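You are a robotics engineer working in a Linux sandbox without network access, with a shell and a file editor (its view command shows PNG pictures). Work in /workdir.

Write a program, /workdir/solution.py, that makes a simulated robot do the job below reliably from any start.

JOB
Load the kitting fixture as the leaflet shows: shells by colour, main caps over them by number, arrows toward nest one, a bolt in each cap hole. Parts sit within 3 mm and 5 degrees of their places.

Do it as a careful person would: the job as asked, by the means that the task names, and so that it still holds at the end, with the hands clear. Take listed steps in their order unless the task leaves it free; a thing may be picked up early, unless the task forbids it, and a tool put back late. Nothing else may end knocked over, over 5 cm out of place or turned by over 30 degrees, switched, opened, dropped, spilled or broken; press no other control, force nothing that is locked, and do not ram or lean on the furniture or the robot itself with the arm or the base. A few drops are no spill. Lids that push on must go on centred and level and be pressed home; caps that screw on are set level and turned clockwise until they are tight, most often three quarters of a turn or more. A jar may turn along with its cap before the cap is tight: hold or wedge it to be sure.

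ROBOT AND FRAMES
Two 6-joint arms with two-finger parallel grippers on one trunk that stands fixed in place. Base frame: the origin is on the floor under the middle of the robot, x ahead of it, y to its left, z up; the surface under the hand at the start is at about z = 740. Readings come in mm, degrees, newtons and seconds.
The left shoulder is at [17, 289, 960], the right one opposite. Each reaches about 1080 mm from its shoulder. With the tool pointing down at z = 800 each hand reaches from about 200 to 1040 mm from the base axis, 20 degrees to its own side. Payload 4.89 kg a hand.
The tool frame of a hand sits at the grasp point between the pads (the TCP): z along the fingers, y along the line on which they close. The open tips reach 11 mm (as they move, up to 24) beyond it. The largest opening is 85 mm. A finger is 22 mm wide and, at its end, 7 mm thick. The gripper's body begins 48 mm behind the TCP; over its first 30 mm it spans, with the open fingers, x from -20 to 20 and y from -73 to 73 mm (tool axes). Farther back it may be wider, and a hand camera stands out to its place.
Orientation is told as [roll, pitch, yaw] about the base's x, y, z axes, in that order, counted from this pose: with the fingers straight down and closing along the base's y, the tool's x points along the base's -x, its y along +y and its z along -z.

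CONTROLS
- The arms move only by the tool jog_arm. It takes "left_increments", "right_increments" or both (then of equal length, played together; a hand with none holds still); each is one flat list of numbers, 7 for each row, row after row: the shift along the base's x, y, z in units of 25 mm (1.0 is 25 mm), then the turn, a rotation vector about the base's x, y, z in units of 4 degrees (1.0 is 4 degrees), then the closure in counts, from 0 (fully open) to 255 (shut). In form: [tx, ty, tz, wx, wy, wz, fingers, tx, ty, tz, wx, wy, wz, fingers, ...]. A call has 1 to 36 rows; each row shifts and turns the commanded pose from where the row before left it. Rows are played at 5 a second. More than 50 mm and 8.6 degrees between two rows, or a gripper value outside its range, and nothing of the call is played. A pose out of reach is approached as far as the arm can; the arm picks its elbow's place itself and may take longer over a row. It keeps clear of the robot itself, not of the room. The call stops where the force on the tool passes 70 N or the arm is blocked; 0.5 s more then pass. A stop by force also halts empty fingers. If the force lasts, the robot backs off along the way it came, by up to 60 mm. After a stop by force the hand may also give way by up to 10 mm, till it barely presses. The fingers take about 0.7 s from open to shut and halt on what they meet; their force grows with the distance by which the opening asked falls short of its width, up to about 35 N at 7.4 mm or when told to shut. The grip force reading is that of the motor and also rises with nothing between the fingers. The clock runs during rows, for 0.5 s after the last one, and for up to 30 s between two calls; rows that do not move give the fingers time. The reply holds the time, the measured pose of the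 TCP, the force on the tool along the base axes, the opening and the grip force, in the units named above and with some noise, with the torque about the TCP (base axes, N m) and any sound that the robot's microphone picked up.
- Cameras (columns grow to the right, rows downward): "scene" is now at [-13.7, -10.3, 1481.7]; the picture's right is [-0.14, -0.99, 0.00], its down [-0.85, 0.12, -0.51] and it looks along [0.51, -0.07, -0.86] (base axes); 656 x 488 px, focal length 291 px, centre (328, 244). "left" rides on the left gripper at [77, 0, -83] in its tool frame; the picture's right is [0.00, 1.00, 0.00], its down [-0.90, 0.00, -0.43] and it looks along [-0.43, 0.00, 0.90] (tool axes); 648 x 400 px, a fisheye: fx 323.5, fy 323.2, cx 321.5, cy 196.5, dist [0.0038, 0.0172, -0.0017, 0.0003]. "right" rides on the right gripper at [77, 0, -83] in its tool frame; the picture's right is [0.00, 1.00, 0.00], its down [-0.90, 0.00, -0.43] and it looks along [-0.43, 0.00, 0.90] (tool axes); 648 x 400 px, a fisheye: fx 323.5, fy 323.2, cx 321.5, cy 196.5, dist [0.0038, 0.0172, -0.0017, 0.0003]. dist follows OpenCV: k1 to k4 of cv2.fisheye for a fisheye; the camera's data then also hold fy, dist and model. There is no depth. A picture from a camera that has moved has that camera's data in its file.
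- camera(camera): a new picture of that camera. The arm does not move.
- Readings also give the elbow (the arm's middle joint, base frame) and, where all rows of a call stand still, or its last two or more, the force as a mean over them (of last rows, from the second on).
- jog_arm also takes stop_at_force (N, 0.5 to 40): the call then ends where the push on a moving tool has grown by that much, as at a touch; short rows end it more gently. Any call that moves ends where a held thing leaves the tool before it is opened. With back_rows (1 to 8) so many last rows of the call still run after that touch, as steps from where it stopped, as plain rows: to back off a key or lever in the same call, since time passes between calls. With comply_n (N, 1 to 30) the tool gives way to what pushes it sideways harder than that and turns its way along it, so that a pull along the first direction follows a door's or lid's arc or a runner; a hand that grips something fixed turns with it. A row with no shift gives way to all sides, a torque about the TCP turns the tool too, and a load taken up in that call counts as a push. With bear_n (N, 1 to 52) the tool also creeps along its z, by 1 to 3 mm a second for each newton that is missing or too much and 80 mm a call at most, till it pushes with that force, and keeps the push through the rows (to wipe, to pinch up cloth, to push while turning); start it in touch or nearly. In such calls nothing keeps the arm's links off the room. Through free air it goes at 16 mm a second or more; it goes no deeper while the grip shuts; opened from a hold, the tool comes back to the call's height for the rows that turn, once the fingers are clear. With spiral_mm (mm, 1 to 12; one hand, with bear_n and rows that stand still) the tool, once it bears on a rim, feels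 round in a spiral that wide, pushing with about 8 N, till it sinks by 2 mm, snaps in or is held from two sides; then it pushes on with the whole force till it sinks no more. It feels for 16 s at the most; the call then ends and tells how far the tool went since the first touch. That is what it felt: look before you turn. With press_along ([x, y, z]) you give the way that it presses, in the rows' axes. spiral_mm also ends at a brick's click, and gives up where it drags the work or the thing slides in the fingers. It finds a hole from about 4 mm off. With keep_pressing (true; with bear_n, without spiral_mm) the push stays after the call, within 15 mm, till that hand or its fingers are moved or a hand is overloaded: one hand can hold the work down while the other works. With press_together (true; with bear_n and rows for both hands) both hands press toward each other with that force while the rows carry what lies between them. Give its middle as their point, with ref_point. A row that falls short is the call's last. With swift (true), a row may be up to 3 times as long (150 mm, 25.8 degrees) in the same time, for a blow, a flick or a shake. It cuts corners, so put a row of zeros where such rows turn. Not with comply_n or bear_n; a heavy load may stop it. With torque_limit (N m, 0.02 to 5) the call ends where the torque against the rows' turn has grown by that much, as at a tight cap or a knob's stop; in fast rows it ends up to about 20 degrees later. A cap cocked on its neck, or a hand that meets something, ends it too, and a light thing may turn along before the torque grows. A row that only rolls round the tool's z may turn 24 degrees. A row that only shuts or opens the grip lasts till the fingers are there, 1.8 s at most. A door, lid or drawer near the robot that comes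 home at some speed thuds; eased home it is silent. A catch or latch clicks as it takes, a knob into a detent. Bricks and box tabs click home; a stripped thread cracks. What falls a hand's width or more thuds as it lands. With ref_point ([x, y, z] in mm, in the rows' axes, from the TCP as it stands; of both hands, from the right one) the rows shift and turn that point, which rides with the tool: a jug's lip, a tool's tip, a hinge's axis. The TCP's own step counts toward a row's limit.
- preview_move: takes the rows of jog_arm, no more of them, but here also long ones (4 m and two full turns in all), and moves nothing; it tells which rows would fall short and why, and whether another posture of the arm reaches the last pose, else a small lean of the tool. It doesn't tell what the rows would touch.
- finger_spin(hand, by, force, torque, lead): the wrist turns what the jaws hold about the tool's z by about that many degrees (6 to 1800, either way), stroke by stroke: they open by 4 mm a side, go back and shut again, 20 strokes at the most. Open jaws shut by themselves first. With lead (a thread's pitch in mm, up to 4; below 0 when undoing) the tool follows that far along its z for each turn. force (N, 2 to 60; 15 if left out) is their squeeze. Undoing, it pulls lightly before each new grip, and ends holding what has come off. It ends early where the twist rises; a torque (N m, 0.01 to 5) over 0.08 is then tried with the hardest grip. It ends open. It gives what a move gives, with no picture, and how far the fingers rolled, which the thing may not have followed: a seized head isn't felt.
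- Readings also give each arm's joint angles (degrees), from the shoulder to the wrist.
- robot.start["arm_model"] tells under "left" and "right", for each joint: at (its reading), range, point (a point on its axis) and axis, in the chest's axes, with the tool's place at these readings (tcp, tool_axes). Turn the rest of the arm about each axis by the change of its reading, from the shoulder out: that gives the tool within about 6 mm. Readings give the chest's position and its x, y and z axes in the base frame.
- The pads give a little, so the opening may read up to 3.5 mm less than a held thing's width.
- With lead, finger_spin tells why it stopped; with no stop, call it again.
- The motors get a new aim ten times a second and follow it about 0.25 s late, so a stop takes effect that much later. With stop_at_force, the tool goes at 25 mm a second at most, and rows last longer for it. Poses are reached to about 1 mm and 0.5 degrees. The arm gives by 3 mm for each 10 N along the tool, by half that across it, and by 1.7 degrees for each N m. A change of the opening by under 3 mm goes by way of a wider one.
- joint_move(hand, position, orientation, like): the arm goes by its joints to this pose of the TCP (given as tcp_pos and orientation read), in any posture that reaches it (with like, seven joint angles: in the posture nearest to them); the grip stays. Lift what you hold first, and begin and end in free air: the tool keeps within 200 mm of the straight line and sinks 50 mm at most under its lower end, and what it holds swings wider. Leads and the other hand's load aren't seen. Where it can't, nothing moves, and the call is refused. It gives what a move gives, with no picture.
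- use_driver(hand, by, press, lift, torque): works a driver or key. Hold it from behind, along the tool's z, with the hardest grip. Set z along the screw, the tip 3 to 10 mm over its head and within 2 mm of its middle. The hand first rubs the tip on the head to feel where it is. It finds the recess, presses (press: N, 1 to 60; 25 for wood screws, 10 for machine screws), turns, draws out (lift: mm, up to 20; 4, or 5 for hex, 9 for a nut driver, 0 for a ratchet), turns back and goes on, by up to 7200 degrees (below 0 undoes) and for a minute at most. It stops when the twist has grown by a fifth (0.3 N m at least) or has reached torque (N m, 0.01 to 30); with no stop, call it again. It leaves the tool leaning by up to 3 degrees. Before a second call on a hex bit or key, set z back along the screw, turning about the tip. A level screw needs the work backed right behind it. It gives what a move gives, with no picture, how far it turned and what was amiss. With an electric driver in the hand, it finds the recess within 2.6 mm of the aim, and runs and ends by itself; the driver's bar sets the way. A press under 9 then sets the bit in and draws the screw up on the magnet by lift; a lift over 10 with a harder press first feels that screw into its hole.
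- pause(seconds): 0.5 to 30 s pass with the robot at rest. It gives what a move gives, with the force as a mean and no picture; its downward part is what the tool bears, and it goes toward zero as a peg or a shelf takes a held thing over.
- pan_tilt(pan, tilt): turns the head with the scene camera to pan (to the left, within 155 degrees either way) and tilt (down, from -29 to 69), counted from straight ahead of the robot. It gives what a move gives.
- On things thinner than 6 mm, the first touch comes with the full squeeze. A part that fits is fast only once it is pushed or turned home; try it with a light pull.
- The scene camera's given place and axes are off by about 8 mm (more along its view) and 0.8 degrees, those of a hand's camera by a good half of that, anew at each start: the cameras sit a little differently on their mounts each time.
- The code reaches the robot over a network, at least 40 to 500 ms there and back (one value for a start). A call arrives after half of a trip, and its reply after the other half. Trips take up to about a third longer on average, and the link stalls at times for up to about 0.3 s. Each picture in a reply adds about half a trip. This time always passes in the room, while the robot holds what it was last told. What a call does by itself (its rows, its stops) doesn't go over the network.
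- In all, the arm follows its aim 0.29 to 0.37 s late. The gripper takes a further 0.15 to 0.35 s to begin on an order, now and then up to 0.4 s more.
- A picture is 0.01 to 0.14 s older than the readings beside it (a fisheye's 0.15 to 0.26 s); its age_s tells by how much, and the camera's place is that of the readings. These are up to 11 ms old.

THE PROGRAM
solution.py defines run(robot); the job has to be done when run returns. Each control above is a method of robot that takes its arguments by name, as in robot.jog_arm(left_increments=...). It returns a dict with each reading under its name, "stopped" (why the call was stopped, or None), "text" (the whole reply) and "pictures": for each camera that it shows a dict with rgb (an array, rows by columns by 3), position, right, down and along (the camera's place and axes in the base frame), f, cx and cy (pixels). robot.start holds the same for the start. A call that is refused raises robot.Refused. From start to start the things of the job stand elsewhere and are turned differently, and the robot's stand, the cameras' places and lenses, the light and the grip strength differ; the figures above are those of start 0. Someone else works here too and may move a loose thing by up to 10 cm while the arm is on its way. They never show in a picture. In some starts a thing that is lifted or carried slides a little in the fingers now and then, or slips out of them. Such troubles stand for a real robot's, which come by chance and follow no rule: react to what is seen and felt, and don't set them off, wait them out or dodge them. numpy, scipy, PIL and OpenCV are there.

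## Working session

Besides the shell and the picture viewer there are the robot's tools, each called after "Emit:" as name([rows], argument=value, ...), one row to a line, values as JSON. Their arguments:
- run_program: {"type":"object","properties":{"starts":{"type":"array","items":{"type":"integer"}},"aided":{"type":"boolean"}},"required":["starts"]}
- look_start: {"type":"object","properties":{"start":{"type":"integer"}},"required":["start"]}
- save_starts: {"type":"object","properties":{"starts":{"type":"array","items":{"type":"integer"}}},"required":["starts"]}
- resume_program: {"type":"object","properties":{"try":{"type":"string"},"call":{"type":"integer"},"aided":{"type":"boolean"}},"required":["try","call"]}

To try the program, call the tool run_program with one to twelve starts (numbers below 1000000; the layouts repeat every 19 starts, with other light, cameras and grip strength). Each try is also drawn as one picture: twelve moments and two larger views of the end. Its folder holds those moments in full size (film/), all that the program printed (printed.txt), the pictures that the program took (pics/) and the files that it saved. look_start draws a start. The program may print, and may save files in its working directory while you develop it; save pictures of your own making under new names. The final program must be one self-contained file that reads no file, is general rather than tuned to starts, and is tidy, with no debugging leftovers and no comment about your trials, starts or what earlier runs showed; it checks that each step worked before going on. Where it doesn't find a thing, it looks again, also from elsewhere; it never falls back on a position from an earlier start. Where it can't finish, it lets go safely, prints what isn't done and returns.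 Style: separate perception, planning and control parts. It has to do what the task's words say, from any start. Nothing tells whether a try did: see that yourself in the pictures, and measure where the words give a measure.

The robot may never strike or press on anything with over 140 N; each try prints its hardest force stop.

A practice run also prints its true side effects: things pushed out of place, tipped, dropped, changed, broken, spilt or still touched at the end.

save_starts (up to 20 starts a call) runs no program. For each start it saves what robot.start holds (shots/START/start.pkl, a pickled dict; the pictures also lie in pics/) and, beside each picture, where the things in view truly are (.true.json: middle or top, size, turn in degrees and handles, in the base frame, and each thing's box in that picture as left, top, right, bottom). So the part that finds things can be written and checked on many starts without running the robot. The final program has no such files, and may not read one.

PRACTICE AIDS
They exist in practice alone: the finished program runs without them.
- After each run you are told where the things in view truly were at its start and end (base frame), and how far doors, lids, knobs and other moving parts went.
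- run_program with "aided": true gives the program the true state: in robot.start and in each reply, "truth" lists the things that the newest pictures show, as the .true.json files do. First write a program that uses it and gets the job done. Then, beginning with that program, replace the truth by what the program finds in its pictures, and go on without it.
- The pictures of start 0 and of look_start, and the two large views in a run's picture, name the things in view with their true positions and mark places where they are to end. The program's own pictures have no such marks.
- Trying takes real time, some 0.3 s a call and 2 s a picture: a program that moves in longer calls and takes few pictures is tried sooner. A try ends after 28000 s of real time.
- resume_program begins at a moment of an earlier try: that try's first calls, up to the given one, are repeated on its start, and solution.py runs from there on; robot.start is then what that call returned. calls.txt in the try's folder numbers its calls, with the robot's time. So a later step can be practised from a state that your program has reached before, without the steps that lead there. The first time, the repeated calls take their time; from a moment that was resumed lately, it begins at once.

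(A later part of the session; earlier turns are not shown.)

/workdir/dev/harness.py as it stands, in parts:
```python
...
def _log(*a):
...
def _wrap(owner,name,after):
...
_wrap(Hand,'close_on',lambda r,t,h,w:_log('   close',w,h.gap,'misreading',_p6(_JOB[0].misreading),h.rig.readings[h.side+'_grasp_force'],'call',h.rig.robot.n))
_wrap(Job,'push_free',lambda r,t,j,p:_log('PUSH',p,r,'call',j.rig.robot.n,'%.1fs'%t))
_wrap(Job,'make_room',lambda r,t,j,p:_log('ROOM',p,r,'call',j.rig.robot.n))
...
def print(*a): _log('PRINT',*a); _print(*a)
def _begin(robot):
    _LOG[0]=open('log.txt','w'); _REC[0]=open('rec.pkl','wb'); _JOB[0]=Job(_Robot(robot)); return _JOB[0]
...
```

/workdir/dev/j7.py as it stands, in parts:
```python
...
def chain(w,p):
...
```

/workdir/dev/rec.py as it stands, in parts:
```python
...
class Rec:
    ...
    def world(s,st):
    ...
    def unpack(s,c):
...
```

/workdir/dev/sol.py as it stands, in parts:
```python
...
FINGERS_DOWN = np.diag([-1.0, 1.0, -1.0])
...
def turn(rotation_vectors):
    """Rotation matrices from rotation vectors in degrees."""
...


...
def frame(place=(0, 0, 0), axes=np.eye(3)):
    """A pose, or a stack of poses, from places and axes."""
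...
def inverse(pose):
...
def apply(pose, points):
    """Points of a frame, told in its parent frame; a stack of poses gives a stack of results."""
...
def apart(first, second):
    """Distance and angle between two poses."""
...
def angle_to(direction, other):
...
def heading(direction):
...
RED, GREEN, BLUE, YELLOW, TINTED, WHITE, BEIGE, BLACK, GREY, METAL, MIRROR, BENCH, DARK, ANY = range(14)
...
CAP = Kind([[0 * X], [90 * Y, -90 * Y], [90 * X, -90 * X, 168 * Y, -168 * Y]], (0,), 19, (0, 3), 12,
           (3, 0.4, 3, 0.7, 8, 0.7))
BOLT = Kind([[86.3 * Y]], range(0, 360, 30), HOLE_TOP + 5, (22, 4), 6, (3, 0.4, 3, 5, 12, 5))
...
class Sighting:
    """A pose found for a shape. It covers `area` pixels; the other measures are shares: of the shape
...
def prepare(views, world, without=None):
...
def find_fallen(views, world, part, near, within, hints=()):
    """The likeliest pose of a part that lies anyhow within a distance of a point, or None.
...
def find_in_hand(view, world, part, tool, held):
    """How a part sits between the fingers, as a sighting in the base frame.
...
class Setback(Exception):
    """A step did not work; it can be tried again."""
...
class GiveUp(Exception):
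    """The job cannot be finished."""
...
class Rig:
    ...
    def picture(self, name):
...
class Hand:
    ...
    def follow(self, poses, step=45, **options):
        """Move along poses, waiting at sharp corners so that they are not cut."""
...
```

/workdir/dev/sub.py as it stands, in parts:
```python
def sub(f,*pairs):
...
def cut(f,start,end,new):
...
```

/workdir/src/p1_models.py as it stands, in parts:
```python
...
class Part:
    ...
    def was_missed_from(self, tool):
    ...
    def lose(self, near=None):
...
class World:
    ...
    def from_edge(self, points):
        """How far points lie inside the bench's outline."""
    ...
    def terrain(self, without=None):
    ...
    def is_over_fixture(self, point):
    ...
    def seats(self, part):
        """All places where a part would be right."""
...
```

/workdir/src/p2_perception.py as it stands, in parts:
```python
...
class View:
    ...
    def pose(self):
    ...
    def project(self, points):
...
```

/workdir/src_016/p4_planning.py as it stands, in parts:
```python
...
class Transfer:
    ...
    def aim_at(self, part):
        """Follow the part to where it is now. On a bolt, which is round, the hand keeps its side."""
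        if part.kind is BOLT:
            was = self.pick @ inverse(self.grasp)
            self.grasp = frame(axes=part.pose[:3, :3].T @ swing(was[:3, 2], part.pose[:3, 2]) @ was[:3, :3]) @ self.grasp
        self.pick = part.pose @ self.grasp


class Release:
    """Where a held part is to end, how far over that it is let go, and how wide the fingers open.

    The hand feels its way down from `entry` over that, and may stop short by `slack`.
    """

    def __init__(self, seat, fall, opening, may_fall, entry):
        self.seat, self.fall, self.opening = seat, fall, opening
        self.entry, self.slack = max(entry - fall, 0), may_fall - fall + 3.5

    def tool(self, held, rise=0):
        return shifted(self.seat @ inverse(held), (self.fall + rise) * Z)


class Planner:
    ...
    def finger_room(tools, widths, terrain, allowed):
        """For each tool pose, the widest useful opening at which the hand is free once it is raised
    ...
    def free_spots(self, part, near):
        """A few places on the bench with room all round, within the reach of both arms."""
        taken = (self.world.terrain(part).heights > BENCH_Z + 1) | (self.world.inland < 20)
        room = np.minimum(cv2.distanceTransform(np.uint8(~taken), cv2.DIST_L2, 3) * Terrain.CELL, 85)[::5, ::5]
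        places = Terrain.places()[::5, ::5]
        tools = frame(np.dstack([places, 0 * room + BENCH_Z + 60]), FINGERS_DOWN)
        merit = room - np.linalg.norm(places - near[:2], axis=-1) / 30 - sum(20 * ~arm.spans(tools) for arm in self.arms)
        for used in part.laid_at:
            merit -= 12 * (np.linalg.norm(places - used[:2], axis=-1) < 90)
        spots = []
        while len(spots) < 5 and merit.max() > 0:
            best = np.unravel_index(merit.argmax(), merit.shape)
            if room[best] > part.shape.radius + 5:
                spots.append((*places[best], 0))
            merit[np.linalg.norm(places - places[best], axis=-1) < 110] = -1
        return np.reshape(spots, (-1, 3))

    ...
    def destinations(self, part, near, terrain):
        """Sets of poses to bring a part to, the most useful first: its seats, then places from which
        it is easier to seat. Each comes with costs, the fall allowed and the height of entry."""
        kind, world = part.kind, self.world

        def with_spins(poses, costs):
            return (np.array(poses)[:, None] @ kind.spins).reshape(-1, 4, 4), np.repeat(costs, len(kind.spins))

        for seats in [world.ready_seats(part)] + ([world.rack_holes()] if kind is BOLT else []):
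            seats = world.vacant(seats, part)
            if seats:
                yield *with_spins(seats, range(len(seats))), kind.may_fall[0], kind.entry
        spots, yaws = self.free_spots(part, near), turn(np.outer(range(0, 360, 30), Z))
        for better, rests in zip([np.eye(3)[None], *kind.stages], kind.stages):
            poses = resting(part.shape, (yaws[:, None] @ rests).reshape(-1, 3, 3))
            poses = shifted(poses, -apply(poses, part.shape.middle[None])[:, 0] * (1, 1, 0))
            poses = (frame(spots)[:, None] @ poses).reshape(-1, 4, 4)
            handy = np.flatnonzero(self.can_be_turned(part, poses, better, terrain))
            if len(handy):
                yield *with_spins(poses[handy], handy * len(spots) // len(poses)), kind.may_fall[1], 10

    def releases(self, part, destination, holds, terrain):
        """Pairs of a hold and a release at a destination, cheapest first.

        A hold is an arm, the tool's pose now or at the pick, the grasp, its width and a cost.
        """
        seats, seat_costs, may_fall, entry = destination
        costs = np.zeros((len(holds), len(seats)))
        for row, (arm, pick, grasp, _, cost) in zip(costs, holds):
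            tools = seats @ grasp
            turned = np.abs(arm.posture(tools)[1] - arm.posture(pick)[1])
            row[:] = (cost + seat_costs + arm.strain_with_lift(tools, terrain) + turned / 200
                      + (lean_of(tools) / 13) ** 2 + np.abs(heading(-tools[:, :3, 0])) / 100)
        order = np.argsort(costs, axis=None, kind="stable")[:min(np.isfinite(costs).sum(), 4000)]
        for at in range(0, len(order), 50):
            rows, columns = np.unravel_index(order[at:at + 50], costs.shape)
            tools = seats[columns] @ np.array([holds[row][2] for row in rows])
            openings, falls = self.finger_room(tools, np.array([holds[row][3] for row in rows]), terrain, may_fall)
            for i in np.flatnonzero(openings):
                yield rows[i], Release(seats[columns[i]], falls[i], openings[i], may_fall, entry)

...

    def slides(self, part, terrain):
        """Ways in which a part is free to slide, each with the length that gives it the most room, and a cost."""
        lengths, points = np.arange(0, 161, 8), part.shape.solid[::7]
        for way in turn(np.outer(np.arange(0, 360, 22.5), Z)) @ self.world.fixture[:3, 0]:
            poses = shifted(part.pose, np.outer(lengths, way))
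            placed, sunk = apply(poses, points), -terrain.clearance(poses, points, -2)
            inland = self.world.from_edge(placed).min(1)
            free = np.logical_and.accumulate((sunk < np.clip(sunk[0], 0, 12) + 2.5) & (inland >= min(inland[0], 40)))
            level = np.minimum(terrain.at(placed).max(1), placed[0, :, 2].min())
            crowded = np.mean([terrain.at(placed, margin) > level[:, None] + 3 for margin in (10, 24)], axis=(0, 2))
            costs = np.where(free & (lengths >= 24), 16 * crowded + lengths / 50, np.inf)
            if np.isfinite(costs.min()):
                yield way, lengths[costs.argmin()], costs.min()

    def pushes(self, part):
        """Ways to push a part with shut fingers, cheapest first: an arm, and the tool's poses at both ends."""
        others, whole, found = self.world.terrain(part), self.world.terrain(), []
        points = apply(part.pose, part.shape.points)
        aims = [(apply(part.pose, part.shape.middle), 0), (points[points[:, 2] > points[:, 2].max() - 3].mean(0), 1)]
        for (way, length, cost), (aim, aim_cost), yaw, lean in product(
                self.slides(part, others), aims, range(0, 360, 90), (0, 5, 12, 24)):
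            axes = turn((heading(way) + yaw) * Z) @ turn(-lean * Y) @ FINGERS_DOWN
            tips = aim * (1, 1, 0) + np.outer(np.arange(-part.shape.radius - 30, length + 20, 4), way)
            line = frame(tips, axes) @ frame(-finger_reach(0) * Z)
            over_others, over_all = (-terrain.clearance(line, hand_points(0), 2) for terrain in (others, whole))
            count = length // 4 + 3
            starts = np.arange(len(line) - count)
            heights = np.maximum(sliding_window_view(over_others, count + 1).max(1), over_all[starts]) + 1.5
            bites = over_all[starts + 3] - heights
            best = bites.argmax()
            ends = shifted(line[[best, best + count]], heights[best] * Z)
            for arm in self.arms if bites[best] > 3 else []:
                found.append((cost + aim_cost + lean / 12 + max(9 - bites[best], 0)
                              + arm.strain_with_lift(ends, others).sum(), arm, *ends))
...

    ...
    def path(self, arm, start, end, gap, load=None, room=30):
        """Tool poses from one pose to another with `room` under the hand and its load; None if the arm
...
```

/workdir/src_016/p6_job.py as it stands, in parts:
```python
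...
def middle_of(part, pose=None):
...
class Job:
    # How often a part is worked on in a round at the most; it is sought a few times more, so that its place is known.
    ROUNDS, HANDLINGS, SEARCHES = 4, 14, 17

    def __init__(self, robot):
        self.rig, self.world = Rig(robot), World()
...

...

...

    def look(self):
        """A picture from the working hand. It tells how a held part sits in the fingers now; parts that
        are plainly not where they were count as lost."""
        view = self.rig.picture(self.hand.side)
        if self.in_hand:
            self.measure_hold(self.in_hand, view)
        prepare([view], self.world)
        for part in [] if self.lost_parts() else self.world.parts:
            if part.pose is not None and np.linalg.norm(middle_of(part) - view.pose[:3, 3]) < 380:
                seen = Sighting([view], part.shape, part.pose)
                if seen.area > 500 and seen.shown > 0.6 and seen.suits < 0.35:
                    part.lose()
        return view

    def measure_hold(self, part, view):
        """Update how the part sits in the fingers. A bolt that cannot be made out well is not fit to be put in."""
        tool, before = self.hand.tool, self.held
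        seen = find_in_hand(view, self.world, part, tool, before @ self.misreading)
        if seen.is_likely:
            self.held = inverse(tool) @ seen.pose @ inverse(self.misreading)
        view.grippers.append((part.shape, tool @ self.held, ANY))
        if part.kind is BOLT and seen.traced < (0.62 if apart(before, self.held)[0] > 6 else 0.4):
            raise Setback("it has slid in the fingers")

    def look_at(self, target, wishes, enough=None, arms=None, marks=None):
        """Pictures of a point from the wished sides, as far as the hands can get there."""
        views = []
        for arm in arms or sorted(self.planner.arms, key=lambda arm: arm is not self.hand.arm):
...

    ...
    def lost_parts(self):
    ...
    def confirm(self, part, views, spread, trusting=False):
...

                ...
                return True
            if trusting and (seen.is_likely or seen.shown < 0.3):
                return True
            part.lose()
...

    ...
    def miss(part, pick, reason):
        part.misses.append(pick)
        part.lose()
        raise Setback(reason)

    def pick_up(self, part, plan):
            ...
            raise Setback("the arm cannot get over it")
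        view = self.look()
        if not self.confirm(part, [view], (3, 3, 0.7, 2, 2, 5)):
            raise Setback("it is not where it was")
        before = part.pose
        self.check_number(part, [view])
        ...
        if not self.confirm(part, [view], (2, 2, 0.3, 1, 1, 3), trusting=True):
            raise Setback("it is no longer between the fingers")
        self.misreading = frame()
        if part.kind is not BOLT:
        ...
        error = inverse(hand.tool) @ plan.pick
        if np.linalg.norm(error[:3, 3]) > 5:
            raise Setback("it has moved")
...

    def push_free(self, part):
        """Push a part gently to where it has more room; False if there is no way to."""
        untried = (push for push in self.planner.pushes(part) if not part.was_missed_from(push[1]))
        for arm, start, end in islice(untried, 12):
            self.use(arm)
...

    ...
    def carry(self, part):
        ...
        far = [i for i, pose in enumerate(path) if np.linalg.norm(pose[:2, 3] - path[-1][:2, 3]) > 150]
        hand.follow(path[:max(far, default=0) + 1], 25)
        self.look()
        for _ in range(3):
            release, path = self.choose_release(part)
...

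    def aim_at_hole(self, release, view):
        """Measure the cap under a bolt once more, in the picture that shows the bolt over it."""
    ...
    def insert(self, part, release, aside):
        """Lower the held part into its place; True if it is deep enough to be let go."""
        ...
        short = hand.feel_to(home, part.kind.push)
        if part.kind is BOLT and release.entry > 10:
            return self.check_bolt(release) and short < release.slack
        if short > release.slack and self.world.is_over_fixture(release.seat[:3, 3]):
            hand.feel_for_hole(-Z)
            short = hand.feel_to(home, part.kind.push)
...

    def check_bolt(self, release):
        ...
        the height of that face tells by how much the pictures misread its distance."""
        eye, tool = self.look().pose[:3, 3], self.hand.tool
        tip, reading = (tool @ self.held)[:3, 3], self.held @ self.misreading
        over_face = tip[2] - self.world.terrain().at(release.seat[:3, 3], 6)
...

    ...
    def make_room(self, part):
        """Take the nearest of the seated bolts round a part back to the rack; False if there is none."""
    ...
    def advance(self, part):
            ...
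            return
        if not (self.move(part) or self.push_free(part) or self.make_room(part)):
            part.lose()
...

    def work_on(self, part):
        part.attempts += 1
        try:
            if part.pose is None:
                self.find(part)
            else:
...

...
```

```bash
cd /workdir; cat dev/sub.py; cat dev/rec.py; cat dev/k3.py; cat /tmp/q3.py; cat dev/j7.py; cat dev/ev.sh
```

```text
def sub(f,*pairs):
    s=open(f).read()
    for a,b in pairs:
        assert s.count(a)==1,(a,s.count(a)); s=s.replace(a,b)
    open(f,'w').write(s)
def cut(f,start,end,new):
    s=open(f).read(); assert s.count(start)==1,(start,s.count(start)); a=s.index(start); b=s.index(end,a+1) if end else len(s)
    open(f,'w').write(s[:a]+new+s[b:])
import sys,pickle; sys.path.insert(0,'/workdir/dev')
import numpy as np, cv2
from sol import *
import sol as S, vis
np.set_printoptions(precision=2,suppress=True,linewidth=200)
KIND={'shell':SHELL,'cap':CAP,'bolt':BOLT}
from functools import cache
@cache
def shape_of(kind,label): return shell_shape(label) if kind=='shell' else cap_shape() if kind=='cap' else bolt_shape()
@cache
def fixed_shape(k,cols): return fixture_shape(list(cols) if cols and None not in cols else [TINTED]*5) if k=='fixture' else rack_shape() if k=='rack' else leaflet_shape()
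class Rec:
    def __init__(s,name):
        s.name=name; s.views={}; s.calls=[]; s.end=None
        f=open(f'/workdir/runs/{name}/rec.pkl','rb')
        while True:
            try: x=pickle.load(f)
            except Exception: break
            if x[0]=='view': s.views[x[1]]=x
            elif x[0]=='call': s.calls.append(x)
            else: s.end=x[1]
        s.last=s.views[max(s.views)][6]
    def world(s,st):
        w=World(); w.colours,w.digits=st['colours'],st['digits']
        w.fixed={k:(fixed_shape(k,tuple(w.colours)),T,ANY if k=='leaflet' else None) for k,T in st['fixed'].items()}
        for k,l,T in st['parts']:
            p=Part(KIND[k],shape_of(k,l if k=='shell' else None),l); p.pose=T; w.parts.append(p)
        if st['bench'] is not None: w.set_bench(st['bench'])
        return w
    def view(s,i,st=None):
        _,_,name,p,gr,truth,st0,n,held=s.views[i]; p=dict(p); p['rgb']=cv2.imdecode(np.frombuffer(p['rgb'],np.uint8),1)
        c=Camera(); x=(st or s.last)['cams'][name]; c.mount,c.white=x[:2]; c.shift=x[2] if len(x)>2 else np.zeros(3)
        v=View(p,c,[(gripper_shape(3*round(g/3)),T,None) for g,T in gr]); v.id=i; v.truth=truth; v.state=st0; v.held=held; v.tool=gr[name=='right'][1]; v.call=n; v.gap=gr[name=='right'][0]
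        return v
    def call(s,name,vid,k=0):
        c=[c for c in s.calls if c[1]==name and vid in c[2]][k]
        return s.unpack(c)
    def unpack(s,c):
        w=s.world(c[3]); return [s.view(i) for i in c[2]],w,w.parts[c[4]],c[5],c[6]
def plain(v,scale=1): return vis.draw(v,[],None,scale)
if __name__=='__main__':
    r=Rec(sys.argv[1]); ids=[int(a) for a in sys.argv[2:]]
    vis.grid([plain(r.view(i)) for i in ids],3 if len(ids)>4 else 2,labels=ids)
# benchmark of find_fallen on recorded situations: k3.py part/of [filter]
from rec import *
import pickle,time,sol
cases=pickle.load(open('dev/fallen.pkl','rb'))
a,b=map(int,sys.argv[1].split('/')); flt=sys.argv[2] if len(sys.argv)>2 else 'True'
r=None; n=ok=0; t0=time.process_time()
for j,c in enumerate(cases):
    if j%b!=a or not eval(flt,dict(c,j=j)): continue
    if r is None or r.name!=c['run']: r=Rec(c['run'])
    vs,w,p,args,T=r.unpack(r.calls[c["i"]]); args=args[:2]
    s=find_fallen(vs,w,p,*args)
    msg='None'; good=False
    if s:
        m=apply(s.pose,p.shape.middle); tilt=angle_to(s.pose[:3,2],Z)
        msg='%s tilt %.0f s%.2f a%.2f e%.2f n%d'%(m.round(1),tilt,s.suits,s.adds,s.traced,s.area)
        good=any(np.linalg.norm(m-t[0])<3.5 and abs(tilt-t[2])<7 for t in c['truth']) if c['truth'] else s.traced>.6
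    n+=1; ok+=good
    if not good or len(sys.argv)>3: print(j,c['run'],c['kind'],c['within'],c['views'][0],msg,c['truth'][:2],flush=True)
print('ok',ok,'of',n,'cpu %.0f'%(time.process_time()-t0))
import sys; sys.path.insert(0,'/workdir/dev')
from rec import *
r=Rec('016_start23'); vs,w,p,args,T=r.call('find_fallen',48); prepare(vs,w,p)
T0=r.call('find_in_hand',43)[4]; P=settled(p,shifted(T0,(749.5-apply(T0,p.shape.middle)[2])*Z))
P=refine(vs,p.shape,climb(vs,p.shape,P[None],np.array([5,5,0,0,0,6.]),by_edges=1.5)[0],np.array([2,2,0,0,0,3.]))
rows=[]
for v in vs[:3]:
    c=v.project(apply(P,p.shape.middle)).astype(int); b=np.s_[c[1]-55:c[1]+55,c[0]-55:c[0]+55]
    im=v.rgb[b][...,::-1].copy(); up=lambda a:cv2.resize(a,None,fx=3,fy=3,interpolation=0)
    o=up(im); 
    for q in v.project(apply(P,p.shape.edge_points)): cv2.circle(o,tuple(((q-c+55+.5)*3).astype(int).tolist()),0,(0,0,255))
    g=lambda a:up(cv2.cvtColor(np.uint8(255*a[b].astype(np.float32)),cv2.COLOR_GRAY2BGR))
    rows.append(np.hstack([up(im),o,g(v.suits[BLUE]),g(v.suits[MIRROR]),g(v.explained)]))
    m=p.shape.looks==BLUE; pts=apply(P,p.shape.points[m]); n=p.shape.normals[m]@P[:3,:3].T; f=((v.pose[:3,3]-pts)*n).sum(1)>60
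    if f.any(): print(v.id,[np.percentile(x,(10,50,90)) for x in colour_measures(v.sample(v.project(pts[f])[None])[0])])
cv2.imwrite('v/a.png',np.vstack(rows))
# offline: hard places; chain of transfers and pushes
from rec import *
import time
st=pickle.load(open('shots/0/start.pkl','rb'))
def chain(w,p):
    arms=[Arm(s,st) for s in ('left','right')]; pl=Planner(w,arms); steps=[]
    for k in range(7):
        got=None; t=time.time()
        for gi,opts in enumerate(pl.transfers(p,{a.side:a.parked for a in arms},arms[0])):
            for plan,rel in islice(opts,40):
                if pl.path(plan.arm,plan.pick,shifted(rel.tool(inverse(plan.grasp)),70*Z),(int(plan.width),)): got=plan,rel; break
            if got: break
        if not got:
            t1=time.time(); ps=pl.pushes(p)
            if not ps: steps.append('NONE %.0f+%.0fs'%(t1-t,time.time()-t1)); return steps
            arm,a,b=ps[0]; d=(b-a)[:3,3]; d=d-12*unit(d)
            p.pose=shifted(p.pose,d)
            fall=w.terrain(p).clearance(p.pose,p.shape.solid,-2)
            if fall>3: p.pose=shifted(p.pose,-fall*Z)
            steps.append('PUSH %s d=%s z%.0f l%d n%d %.0f+%.0fs'%(arm.side[0],d[:2].round(),apply(a,finger_reach(0)*Z)[2]-740,lean_of(a),len(ps),t1-t,time.time()-t1)); continue
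        plan,rel=got; p.attempts+=1
        p.pose=settled(p,rel.seat); u=p.pose[2,:3]; m=apply(inverse(w.fixture),apply(p.pose,p.shape.middle))
        steps.append('%s w%d l%d>%d %s(%d,%d)'%(plan.arm.side[0],plan.width,lean_of(plan.pick),lean_of(rel.tool(inverse(plan.grasp))),'xyz'[np.abs(u).argmax()],m[0],m[1]))
        if w.is_seated(p): return steps
    return steps+['LOOP']
def put(w,p,axes,x,y):
    T=resting(p.shape,axes); m=apply(w.fixture,(x,y,0)); T=shifted(T,(m-apply(T,p.shape.middle))*(1,1,0))
    c=w.terrain(p).clearance(T,p.shape.solid,-2)
    return shifted(T,-c*Z)
if __name__=='__main__':
  for run in sys.argv[1:]:
    r=Rec(run)
    def held(kind,k):
        ids=[i for i,v in r.views.items() if v[8] and KIND[v[6]['parts'][v[8][0]][0]] is kind and sum(q[2] is None for q in v[6]['parts'])==1]
        v=r.views[ids[int(k*(len(ids)-1))]]; w=r.world(v[6]); return w,w.parts[v[8][0]]
    B=turn(86.3*Y); Rz=lambda a:turn(a*Z)
    cases=[('bolt channel early',BOLT,0,B,0,46.5),('bolt channel late',BOLT,1,B,0,46.5),('bolt channel late rev',BOLT,1,Rz(180)@B,-10,-46.5),
      ('bolt channel side',BOLT,1,B,10,139.5-8),('bolt plate near edge',BOLT,.5,Rz(90)@B,-111,20),('bolt plate far edge',BOLT,.5,Rz(90)@B,101,20),
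      ('bolt on plate far',BOLT,.5,Rz(90)@B,79,20),('bolt on plate near',BOLT,.5,Rz(90)@B,-80,20),('bolt gap',BOLT,.5,B,-40,-268),('bolt end',BOLT,.5,B,0,230),
      ('shell channel up',SHELL,.5,np.eye(3),0,46.5),('shell channel back',SHELL,.5,turn(180*X),0,46.5),('shell channel side',SHELL,.5,turn(90*X),0,46.5),
      ('shell gap up',SHELL,.5,np.eye(3),-40,-268),('shell gap back',SHELL,.5,turn(180*X),-40,-268),('shell gap side',SHELL,.5,turn(90*X),-40,-268),
      ('shell near',SHELL,.5,Rz(90)@turn(90*X),-115,20),('shell on plate',SHELL,.5,Rz(90)@turn(90*X),-84,20),
      ('cap channel up',CAP,.7,np.eye(3),0,46.5),('cap channel back',CAP,.7,turn(168*Y),0,46.5),('cap channel lean',CAP,.7,turn(25*X),0,46.5),
      ('cap gap up',CAP,.7,np.eye(3),-40,-268),('cap gap lean',CAP,.7,turn(60*X),-40,-268),('cap near flat',CAP,.7,Rz(90)@turn(90*X),-132,0),('cap far flat',CAP,.7,Rz(90)@turn(90*X),122,0)]
    for name,kind,k,axes,x,y in cases:
        w,p=held(kind,k); p.pose=put(w,p,axes,x,y); t=time.time()
        print(run[-7:],name,'z%.0f'%(apply(p.pose,p.shape.middle)[2]),'|',' | '.join(chain(w,p)),'%.0fs'%(time.time()-t),flush=True)
#!/bin/bash
# events of a run
grep -h "PRINT\|LOST\|!call\|find_fallen\|Error\|DROP\|PUSH\|ROOM" "$@" | sed 's/jog_arm stopped in row/row/; s/the commanded pose.*None/ /; s/the held thing left the tool/LEFT/' | cut -c1-200
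```

```bash
cd /workdir; cat > /tmp/e7.py <<'EOF'
import sys; sys.path.insert(0,'/workdir/dev')
from sub import *
J='/workdir/src/p6_job.py'; P='/workdir/src/p4_planning.py'
cut(J,'    def look(self):','    def look_at(self, target','''    def look(self):
        """A picture from the empty working hand."""
        view = self.rig.picture(self.hand.side)
        self.note_absent(view)
        return view

    def look_at_load(self):
        """Take a picture, and update how the held part sits in the fingers. Returns the picture, and
        whether the part was made out well."""
        view, part, tool, before = self.rig.picture(self.hand.side), self.in_hand, self.hand.tool, self.held
        seen = find_in_hand(view, self.world, part, tool, before @ self.misreading)
        if seen.is_likely:
            self.held = inverse(tool) @ seen.pose @ inverse(self.misreading)
        view.grippers.append((part.shape, tool @ self.held, ANY))
        self.note_absent(view)
        return view, seen.traced > (0.55 if apart(before, self.held)[0] > 6 else 0.4)

    def note_absent(self, view):
        """Parts that are plainly not where they were count as lost."""
        prepare([view], self.world)
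        for part in [] if self.lost_parts() else self.world.parts:
            if part.pose is not None and np.linalg.norm(middle_of(part) - view.pose[:3, 3]) < 380:
                seen = Sighting([view], part.shape, part.pose)
                if seen.area > 500 and seen.shown > 0.6 and seen.suits < 0.35:
                    part.lose()

''')
sub(J,('''        hand.follow(path[:max(far, default=0) + 1], 25)
        self.look()
''','''        hand.follow(path[:max(far, default=0) + 1], 25)
        self.look_at_load()
'''),('''            view = self.look()
            wanted = release.tool(self.held)
''','''            view, made_out = self.look_at_load()
            wanted = release.tool(self.held)
'''),('''        if part.kind is BOLT:
            self.aim_at_hole(release, view)
''','''        if part.kind is BOLT and not release.on_bench:
            if not made_out:
                raise Setback("it cannot be made out in the fingers")
            self.aim_at_hole(release, view)
'''),('''        if part.kind is BOLT and release.entry > 10:
            return''','''        if release.on_bench:
            return True
        if part.kind is BOLT:
            return'''),('''        if short > release.slack and self.world.is_over_fixture(release.seat[:3, 3]):
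''','''        if short > release.slack:
'''),('''        eye, tool = self.look().pose[:3, 3], self.hand.tool
''','''        eye, tool = self.look_at_load()[0].pose[:3, 3], self.hand.tool
'''),('''            if trusting and (seen.is_likely or seen.shown < 0.3):
''','''            if trusting and (seen.suits > 0.4 or seen.shown < 0.3):
'''),('''        part.misses.append(pick)
        part.lose()
        raise''','''        part.misses.append(pick)
        if part.pose is not None:
            part.lose()
        raise'''),('''            raise Setback("it is not where it was")
''','''            self.miss(part, plan.pick, "it is not where it was")
'''),('''            raise Setback("it is no longer between the fingers")
''','''            self.miss(part, plan.pick, "it is no longer between the fingers")
'''),('''error[:3, 3]) > 5:''','''error[:3, 3]) > 9:'''),
('''    def push_free(self, part):
        """Push a part gently to where it has more room; False if there is no way to."""
        untried = (push for push in self.planner.pushes(part) if not part.was_missed_from(push[1]))
''','''    def push_free(self, part, anyhow=False):
        """Push a part gently to where it has more room, or `anyhow` so that it lies otherwise; False
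        if there is no way to."""
        untried = (push for push in self.planner.pushes(part, anyhow) if not part.was_missed_from(push[1]))
'''),('''self.push_free(part) or self.make_room(part)):''','''self.push_free(part) or self.make_room(part) or self.push_free(part, anyhow=True)):'''),
('''    ROUNDS, HANDLINGS, SEARCHES = 4, 14, 17
''','''    ROUNDS, HANDLINGS, SEARCHES = 4, 14, 17
    TIME_LIMIT = 3000
'''),('''    def work_on(self, part):
        part.attempts += 1
''','''    def work_on(self, part):
        if self.rig.readings["clock"] > self.TIME_LIMIT:
            raise GiveUp("the job takes too long")
        part.attempts += 1
'''))
sub(P,('''    The hand feels its way down from `entry` over that, and may stop short by `slack`.
    """

    def __init__(self, seat, fall, opening, may_fall, entry):
        self.seat, self.fall, self.opening = seat, fall, opening
        self.entry, self.slack = max(entry - fall, 0), may_fall - fall + 3.5
''','''    The hand feels its way down from `entry` over that; in a seat or a hole it may stop short by `slack`.
    """

    def __init__(self, kind, seat, on_bench, fall, opening):
        self.seat, self.on_bench, self.fall, self.opening = seat, on_bench, fall, opening
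        self.entry = max((24 if on_bench else kind.entry) - fall, 0)
        self.slack = kind.may_fall[on_bench] - fall + 3.5
'''),('''Each comes with costs, the fall allowed and the height of entry.''','''Each comes with costs, and tells whether it is on the bare bench.'''),
('''range(len(seats))), kind.may_fall[0], kind.entry''','''range(len(seats))), False'''),
('''len(poses)), kind.may_fall[1], 10''','''len(poses)), True'''),
('''        seats, seat_costs, may_fall, entry = destination
''','''        seats, seat_costs, on_bench = destination
'''),('''            openings, falls = self.finger_room(tools, np.array([holds[row][3] for row in rows]), terrain, may_fall)
''','''            widths = np.array([holds[row][3] for row in rows])
            openings, falls = self.finger_room(tools, widths, terrain, part.kind.may_fall[on_bench])
'''),('''Release(seats[columns[i]], falls[i], openings[i], may_fall, entry)''','''Release(part.kind, seats[columns[i]], on_bench, falls[i], openings[i])'''),
('''        for used in part.laid_at:
''','''        if part.kind is BOLT:
            merit += np.minimum(self.world.from_edge(places), 220) / 8 - 15
        for used in part.laid_at:
'''),
('''    def slides(self, part, terrain):
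        """Ways in which a part is free to slide, each with the length that gives it the most room, and a cost."""
''','''    def slides(self, part, terrain, anyhow):
        """Ways in which a part is free to slide, each with the length that gives it the most room, and a
        cost. With `anyhow`, ways that seem blocked count too."""
'''),
('''            free = np.logical_and.accumulate((sunk < np.clip(sunk[0], 0, 12) + 2.5) & (inland >= min(inland[0], 40)))
''','''            free = (sunk < np.clip(sunk[0], 0, 12) + 2.5) | (anyhow & (lengths < 40))
            free = np.logical_and.accumulate(free & (inland >= min(inland[0], 40)))
'''),
('''            costs = np.where(free & (lengths >= 24), 16 * crowded + lengths / 50, np.inf)
''','''            costs = np.where(free & (lengths >= 24), 16 * crowded + lengths / 50 + np.maximum(sunk, 0) / 4, np.inf)
'''))
cut(P,'    def pushes(self, part):','            line = frame(tips','''    def pushes(self, part, anyhow):
        """Ways to push a part with shut fingers, cheapest first: an arm, and the tool's poses at both ends."""
        others, whole, found = self.world.terrain(part), self.world.terrain(), []
        points, middle = apply(part.pose, part.shape.points), apply(part.pose, part.shape.middle)
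        aims = [(middle, 0), (points[points[:, 2] > points[:, 2].max() - 3].mean(0), 1)]
        if anyhow:
            longest = part.pose[:3, np.ptp(part.shape.corners, axis=0).argmax()]
            aims += [(middle + side * 0.6 * part.shape.radius * longest, 2) for side in (-1, 1)]
        for (way, length, cost), (aim, aim_cost), yaw, lean in product(
                self.slides(part, others, anyhow), aims, range(0, 360, 90), (0, 5, 12, 24)):
            axes = turn((heading(way) + yaw) * Z) @ turn(-lean * Y) @ FINGERS_DOWN
            tips = aim * (1, 1, 0) + np.outer(np.arange(-part.shape.radius - 30, length + 20, 4), way)
''')
sub('/workdir/dev/harness.py',("_wrap(Job,'push_free',lambda r,t,j,p:_log('PUSH',p,r,","_wrap(Job,'push_free',lambda r,t,j,p,**k:_log('PUSH',p,k,r,"),
("def _begin(robot):","Job.TIME_LIMIT=2300\ndef _begin(robot):"))
sub('/workdir/dev/j7.py',("ps=pl.pushes(p)","ps=pl.pushes(p,False) or pl.pushes(p,True)"))
EOF
python /tmp/e7.py && python dev/build.py && export OMP_NUM_THREADS=1 OPENBLAS_NUM_THREADS=1 && cat > /tmp/q4.py <<'EOF'
import sys; sys.path.insert(0,'/workdir/dev')
from j7 import *
r=Rec('016_start23')
for vid in (146,150,160):
    cs=[c for c in r.calls if c[1]=='find_fallen' and min(c[2])>=vid-6 and c[6] is not None]
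    c=cs[0]; w=r.world(c[3]); p=w.parts[c[4]]; p.pose=c[6]; print(c[2],p,apply(inverse(w.fixture),apply(p.pose,p.shape.middle)),p.pose[2,:3])
    print(chain(w,p))
EOF
python /tmp/q4.py; dev/ev.sh runs/016_start23/log.txt | head -60
```

```text
[143, 144, 145] yellow shell [   9.68 -213.19   37.32] [-0.36 -0.02  0.93]
['PUSH r d=[ 81. -34.] z43 l4 n472 2+2s', 'r w19 l6>15 z(0,-185)']
[149, 150, 151] yellow shell [   9.74 -213.48   37.62] [-0.38  0.    0.92]
['PUSH r d=[ 81. -34.] z42 l0 n506 2+2s', 'r w19 l7>15 z(0,-185)']
[168, 169, 170] cap 2 [ 0.86 93.51 62.76] [ 0. -0.  1.]
['l w24 l0>0 z(0,93)']
 185.8 DROP blue shell [-147.3  111.2   42.2]
 188.0 PRINT blue shell: it slipped out of the fingers
 188.0    LOST blue shell in note_drop [438.2  61.2 782.2]
 210.8    find_fallen blue shell [28, 29, 30] [391.1  60.8 766.7  93.9 144.1  -8.1] s0.92 a0.46 e0.69 n2849  TRUE d=[-0.1  0.8  0.6] yaw=24.0 tilt=165 3.2s
 241.3    find_fallen blue shell [29, 30, 31, 32, 33] [391.1  60.6 766.7 145.6 -94.   14.6] s0.93 a0.50 e0.69 n9841  TRUE d=[0.2 0.2 0.7] yaw=24.0 tilt=165 3.9s
 338.1    LOST blue shell in put_down [ 391.  -149.   749.5]
 359.0    find_fallen blue shell [45, 46, 47] None   2.4s
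 393.8    find_fallen blue shell [48, 49, 50, 51] None   3.3s
 439.2    find_fallen blue shell [52, 53, 54, 55, 56, 57] None   5.0s
 521.6    find_fallen blue shell [58, 59, 60, 61, 62, 63, 64, 65, 66, 67, 68, 69] None   11.0s
 521.6 PRINT blue shell: it was not found
 566.1    find_fallen blue shell [70, 71, 72] None   2.8s
 610.9    find_fallen blue shell [73, 74, 75, 76] None   3.4s
 656.4    find_fallen blue shell [77, 78, 79, 80, 81, 82] None   5.4s
 739.2    find_fallen blue shell [83, 84, 85, 86, 87, 88, 89, 90, 91, 92, 93, 94] None   9.9s
 739.2 PRINT blue shell: it was not found
 847.6 DROP red shell [-189.2 -194.    28.3]
 849.9 PRINT red shell: it slipped out of the fingers
 849.9    LOST red shell in note_drop [ 396.1 -244.   768.4]
 875.0    find_fallen red shell [107, 108, 109] [ 377.9 -256.8  740.7   -0.6   -0.4  101.9] s0.95 a0.63 e0.91 n7338  TRUE d=[ 0.8 -0.8  0.9] yaw=-168.0 tilt=0 3.1s
 905.5    find_fallen red shell [108, 109, 110, 111, 112] [ 377.6 -256.8  741.     0.2   -0.1  -78.1] s0.94 a0.61 e0.90 n25112  TRUE d=[ 0.5 -0.8  1.2] yaw=-168.0 tilt=0 3.1s
 968.9 DROP yellow shell [  -1.5 -186.8   85.1]
 971.2 PRINT yellow shell: it slipped out of the fingers
 971.2    LOST yellow shell in note_drop [ 583.9 -236.9  825.1]
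 992.5    find_fallen yellow shell [121, 122, 123] [ 595.2 -251.9  774.9    2.8    0.3 -153.1] s0.96 a0.64 e0.92 n8263   2.8s
1022.7    find_fallen yellow shell [123, 121, 124, 125, 126] [ 594.9 -251.9  775.     1.9    0.2 -153.1] s0.97 a0.65 e0.90 n25418   4.6s
1045.0    LOST yellow shell in miss [ 594.8 -252.8  789.2]
1045.0 PRINT yellow shell: the fingers did not get hold of it
1075.2    find_fallen yellow shell [129, 130, 131] [ 596.7 -250.4  774.4    0.2    0.7 -152.6] s0.96 a0.64 e0.91 n8532   2.4s
1104.1    find_fallen yellow shell [130, 131, 132, 133, 134] [ 597.  -250.2  774.7    1.     0.8 -152.7] s0.96 a0.64 e0.90 n25909   4.1s
1130.1    LOST yellow shell in miss [ 596.5 -249.8  789.1]
1130.1 PRINT yellow shell: the fingers did not get hold of it
1157.0    find_fallen yellow shell [137, 138, 139] [ 598.1 -249.6  774.5    2.8    1.8 -152.7] s0.97 a0.65 e0.94 n8284   2.6s
1186.0    find_fallen yellow shell [139, 137, 140, 141, 142] [ 597.8 -250.2  774.8    1.3    0.7 -152.9] s0.97 a0.65 e0.92 n25316   3.2s
1205.2    LOST yellow shell in push_free [ 565.8 -322.   788. ]
1207.0 PUSH yellow shell True call 532 0.4s
1231.0    find_fallen yellow shell [143, 144, 145] [ 599.  -260.6  765.    26.8    9.1 -146.8] s0.97 a0.64 e0.91 n7272   2.1s
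1259.6    find_fallen yellow shell [144, 143, 146, 147, 148] [ 599.2 -260.8  765.2    6.4  -21.3   30.1] s0.98 a0.64 e0.86 n24340   3.9s
1259.6 PUSH yellow shell False call 552 0.1s
1259.6 ROOM yellow shell False call 552
1259.6    LOST yellow shell in advance [ 595.  -263.4  777.5]
1259.6 PRINT yellow shell: no way to grip it was found
1296.6    find_fallen yellow shell [149, 150, 151] [ 599.6 -261.   765.4   29.3    7.6 -147.3] s0.97 a0.64 e0.92 n7808   2.4s
1324.7    find_fallen yellow shell [151, 149, 152, 153, 154] [ 599.4 -261.   765.4    5.9  -21.6   29.9] s0.97 a0.65 e0.92 n24570   3.5s
1324.7 PUSH yellow shell False call 574 0.1s
1324.7 ROOM yellow shell False call 574
1324.7    LOST yellow shell in advance [ 595.1 -263.6  777.7]
1324.7 PRINT yellow shell: no way to grip it was found
1448.9 DROP cap 2 [ 0.1 93.4 99. ]
1450.9 PRINT cap 2: it slipped out of the fingers
1450.9    LOST cap 2 in note_drop [585.5  43.3 839. ]
1472.5    find_fallen cap 2 [168, 169, 170] [586.4  43.4 773.4  -0.2  -0.    0.1] s0.88 a0.10 e0.72 n25725  TRUE d=[ 0.4 -0.5 -0.2] yaw=-90.0 tilt=0 3.0s
1500.4    find_fallen cap 2 [169, 170, 171, 172, 173] [586.3  43.1 773.5  -0.4  -0.1   0. ] s0.87 a0.13 e0.70 n72906  TRUE d=[ 0.2 -0.6 -0.1] yaw=-90.0 tilt=0 4.3s
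1547.4 PRINT bolt: it has slid in the fingers
1560.7    LOST bolt in note_drop [601.3 291.7 796.7]
1582.6    find_fallen bolt [179, 180, 181] [ 591.2  291.9  740.4    0.1    0.1 -140.9] s0.87 a0.51 e0.82 n3398  TRUE d=[ 0.2 -0.1  1.2] yaw=-59.0 tilt=0 3.7s
1611.5    find_fallen bolt [181, 179, 182, 183, 184] [ 591.2  292.   740.4    0.1   -0.  -147.8] s0.90 a0.56 e0.82 n10765  TRUE d=[0.1 0.  1.2] yaw=-59.0 tilt=0 4.9s
1659.2 PRINT bolt: it has slid in the fingers
1671.9    LOST bolt in note_drop [600.9 290.9 794.5]
1693.8    find_fallen bolt [190, 191, 192] [ 598.3  287.6  745.2 -111.5    3.4  115.7] s0.89 a0.57 e0.87 n2562  TRUE d=[ 0.2 -0.3  0.1] yaw=-101.0 tilt=86 3.5s
```

```bash
cd /workdir; export OMP_NUM_THREADS=1 OPENBLAS_NUM_THREADS=1; cat > dev/k4.py <<'EOF'
# searches that found nothing in recorded runs: k4.py RUN...
from rec import *
import time
for run in sys.argv[1:]:
    r=Rec(run)
    for c in r.calls:
        if c[1]=='find_fallen' and c[6] is None and len(c[2])<7:
            vs,w,p,args,T=r.unpack(c); t=time.process_time()
            s=find_fallen(vs,w,p,*args)
            tr={(t['name'],tuple(t['centre']),t['tilt']) for v in vs for t in (v.truth or []) if str(p).split()[-1 if p.kind is not CAP else 0] in t['name'] and all(q.pose is None or q is p or np.linalg.norm(apply(q.pose,q.shape.middle)-t['centre'])>8 for q in w.parts)}
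            print(run,c[2][0],len(vs),p,args[1],s and '%s tilt %.0f s%.2f a%.2f e%.2f n%d'%(apply(s.pose,p.shape.middle).round(1),angle_to(s.pose[:3,2],Z),s.suits,s.adds,s.traced,s.area),sorted(tr)[:2],flush=True)
EOF
(python dev/k4.py 016_start23 016_start20 016_start21 > /tmp/k4a.txt 2>&1 &  python dev/k4.py 016_start25 016_start24 016_start26 > /tmp/k4b.txt 2>&1; wait); cut -c1-220 /tmp/k4a.txt /tmp/k4b.txt
```

```text
016_start23 45 3 blue shell 260 None [('blue bearing shell', (394.0, -150.0, 749.0), 90)]
016_start23 48 4 blue shell 150 None [('blue bearing shell', (394.0, -150.0, 749.0), 90)]
016_start23 52 6 blue shell 2000 None [('blue bearing shell', (394.0, -150.0, 749.0), 90)]
016_start23 70 3 blue shell 260 None [('blue bearing shell', (394.0, -150.0, 749.0), 90)]
016_start23 73 4 blue shell 150 None [('blue bearing shell', (394.0, -150.0, 749.0), 90)]
016_start23 77 6 blue shell 2000 None [('blue bearing shell', (394.0, -150.0, 749.0), 90)]
016_start23 265 3 bolt 260 None [('flange bolt', (380.0, -48.0, 786.0), 0)]
016_start23 291 3 bolt 260 None [('flange bolt', (378.0, -47.0, 786.0), 0)]
016_start23 391 3 bolt 260 None [('flange bolt', (379.0, 51.0, 786.0), 0)]
016_start23 472 5 bolt 60 None [('flange bolt', (589.0, 291.0, 786.0), 0)]
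016_start23 585 3 bolt 260 None [('flange bolt', (711.0, -130.0, 8.0), 86)]
016_start23 589 5 bolt 60 None [('flange bolt', (711.0, -130.0, 8.0), 86)]
016_start23 595 6 bolt 2000 None [('flange bolt', (711.0, -130.0, 8.0), 86)]
016_start23 653 3 blue shell 260 None [('blue bearing shell', (371.0, -172.0, 749.0), 90)]
016_start23 656 4 blue shell 150 None [('blue bearing shell', (371.0, -172.0, 749.0), 90)]
016_start23 660 6 blue shell 2000 [ 306.  -335.9  761.3] tilt 161 s0.90 a0.34 e0.36 n1801 [('blue bearing shell', (371.0, -172.0, 749.0), 90)]
016_start23 678 3 blue shell 260 None [('blue bearing shell', (371.0, -172.0, 749.0), 90)]
016_start23 681 4 blue shell 150 None [('blue bearing shell', (371.0, -172.0, 749.0), 90)]
016_start23 685 6 blue shell 2000 [301.4 561.7 757.5] tilt 154 s0.98 a0.50 e0.34 n553 [('blue bearing shell', (371.0, -172.0, 749.0), 90)]
016_start23 709 3 bolt 260 None [('flange bolt', (711.0, -130.0, 8.0), 86)]
016_start23 712 4 bolt 150 None [('flange bolt', (711.0, -130.0, 8.0), 86)]
016_start23 716 6 bolt 2000 None [('flange bolt', (711.0, -130.0, 8.0), 86)]
016_start23 734 3 bolt 260 None [('flange bolt', (711.0, -130.0, 8.0), 86)]
016_start23 738 5 bolt 60 None [('flange bolt', (711.0, -130.0, 8.0), 86)]
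016_start23 744 6 bolt 2000 None [('flange bolt', (711.0, -130.0, 8.0), 86)]
016_start23 785 3 blue shell 260 None [('blue bearing shell', (371.0, -172.0, 749.0), 90)]
016_start23 788 4 blue shell 150 None [('blue bearing shell', (371.0, -172.0, 749.0), 90)]
016_start23 792 6 blue shell 2000 [ 304.8 -342.2  759.3] tilt 163 s0.91 a0.39 e0.36 n1785 [('blue bearing shell', (371.0, -172.0, 749.0), 90)]
016_start23 810 3 blue shell 260 None [('blue bearing shell', (371.0, -172.0, 749.0), 90)]
016_start23 813 4 blue shell 150 None [('blue bearing shell', (371.0, -172.0, 749.0), 90)]
016_start23 817 6 blue shell 2000 [301.2 486.5 751.8] tilt 174 s0.64 a0.10 e0.55 n777 [('blue bearing shell', (371.0, -172.0, 749.0), 90)]
016_start23 835 3 bolt 260 None [('flange bolt', (711.0, -130.0, 8.0), 86)]
016_start23 907 3 bolt 260 None [('flange bolt', (711.0, -130.0, 8.0), 86)]
016_start23 910 4 bolt 150 None [('flange bolt', (711.0, -130.0, 8.0), 86)]
016_start23 914 6 bolt 2000 None [('flange bolt', (711.0, -130.0, 8.0), 86)]
016_start23 972 3 blue shell 260 None [('blue bearing shell', (371.0, -172.0, 749.0), 90)]
016_start23 1067 3 bolt 260 None [('flange bolt', (711.0, -130.0, 8.0), 86)]
016_start23 1070 4 bolt 150 None [('flange bolt', (711.0, -130.0, 8.0), 86)]
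016_start23 1074 6 bolt 2000 None [('flange bolt', (711.0, -130.0, 8.0), 86)]
016_start23 1146 3 blue shell 260 [583.  117.7 812. ] tilt 178 s0.91 a0.09 e0.48 n3470 [('blue bearing shell', (644.0, 264.0, 749.0), 90)]
016_start23 1168 3 blue shell 260 [303.4 398.6 749.8] tilt 161 s0.85 a0.34 e0.36 n1999 [('blue bearing shell', (474.0, 471.0, 749.0), 90)]
016_start21 57 3 red shell 260 None [('red bearing shell', (305.0, -5.0, 749.0), 90)]
016_start25 75 5 green shell 60 [455.5 -90.8 765.9] tilt 162 s0.96 a0.08 e0.47 n6154 [('green bearing shell', (349.0, -264.0, 749.0), 90)]
016_start25 90 5 green shell 60 [ 463.  -196.4  796. ] tilt 162 s0.96 a0.01 e0.46 n9998 [('green bearing shell', (341.0, -253.0, 749.0), 90)]
016_start25 110 3 green shell 260 [462.5  88.4 792.3] tilt 158 s0.96 a0.02 e0.44 n3102 [('green bearing shell', (388.0, -316.0, 749.0), 90)]
016_start25 116 5 green shell 60 None [('green bearing shell', (388.0, -316.0, 749.0), 90)]
016_start25 121 5 green shell 60 None [('green bearing shell', (388.0, -316.0, 749.0), 90)]
016_start25 227 3 yellow shell 260 [349.4   4.6 749.6] tilt 90 s0.69 a0.24 e0.67 n2379 [('green bearing shell', (388.0, -316.0, 749.0), 90)]
016_start25 429 5 green shell 60 [ 554.2 -179.6  812.4] tilt 164 s0.90 a0.07 e0.44 n4260 [('green bearing shell', (374.0, -295.0, 749.0), 90)]
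016_start25 433 4 green shell 150 [550.1 100.9 803.6] tilt 48 s0.97 a0.42 e0.67 n312 [('green bearing shell', (374.0, -295.0, 749.0), 90)]
016_start25 438 5 green shell 60 [ 472.9 -299.5  763.8] tilt 163 s0.97 a0.06 e0.43 n3895 [('green bearing shell', (374.0, -295.0, 749.0), 90)]
016_start25 460 5 green shell 60 None [('green bearing shell', (374.0, -295.0, 749.0), 90)]
016_start25 464 4 green shell 150 None [('green bearing shell', (374.0, -295.0, 749.0), 90)]
016_start25 472 5 green shell 60 None [('green bearing shell', (374.0, -295.0, 749.0), 90)]
016_start25 592 3 green shell 260 [464.8 -86.3 798.1] tilt 176 s0.97 a0.03 e0.44 n3697 [('green bearing shell', (385.0, -279.0, 749.0), 90)]
016_start25 596 5 green shell 60 None [('green bearing shell', (385.0, -279.0, 749.0), 90)]
016_start25 636 3 green shell 260 [ 537.2 -231.1  785.4] tilt 164 s1.00 a0.29 e0.42 n1755 [('green bearing shell', (382.0, -310.0, 749.0), 90)]
016_start25 722 5 green shell 60 None [('green bearing shell', (383.0, -287.0, 749.0), 90)]
016_start26 51 3 red shell 260 [360.4 -58.4 751. ] tilt 85 s0.66 a0.12 e0.72 n1828 [('red bearing shell', (360.0, -58.0, 749.0), 90)]
```

```bash
cd /workdir; export OMP_NUM_THREADS=1 OPENBLAS_NUM_THREADS=1; cat > /tmp/q5.py <<'EOF'
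import sys; sys.path.insert(0,'/workdir/dev')
from rec import *
rows=[]
for run,ids,c in [('016_start23',[45,46,47,48,49,50,51],(394,-150,749)),('016_start23',[653,654,655,656,657,658,659],(371,-172,749)),('016_start25',[110,111,112,116,117,118,119],(388,-316,749)),('016_start21',[57,58,59,60,61,62,63],(305,-5,749)),('016_start26',[51,52,53,54,55,56,57],(360,-58,749))]:
    r=Rec(run); row=[]
    for i in ids:
        v=r.view(i); p=v.project(np.array(c,float)); d=np.linalg.norm(v.pose[:3,3]-c); h=42*323/d
        M=np.array([[2*h/220,0,p[0]-h],[0,2*h/220,p[1]-h]])
        im=cv2.warpAffine(v.rgb,M,(220,220),flags=cv2.INTER_CUBIC|cv2.WARP_INVERSE_MAP)[...,::-1].copy()
        cv2.putText(im,'%d d%d'%(i,d),(3,14),0,.45,(0,0,255)); row.append(im)
    rows.append(np.hstack(row))
cv2.imwrite('v/a.png',np.vstack(rows))
EOF
python /tmp/q5.py
```

```text
(no output)
```

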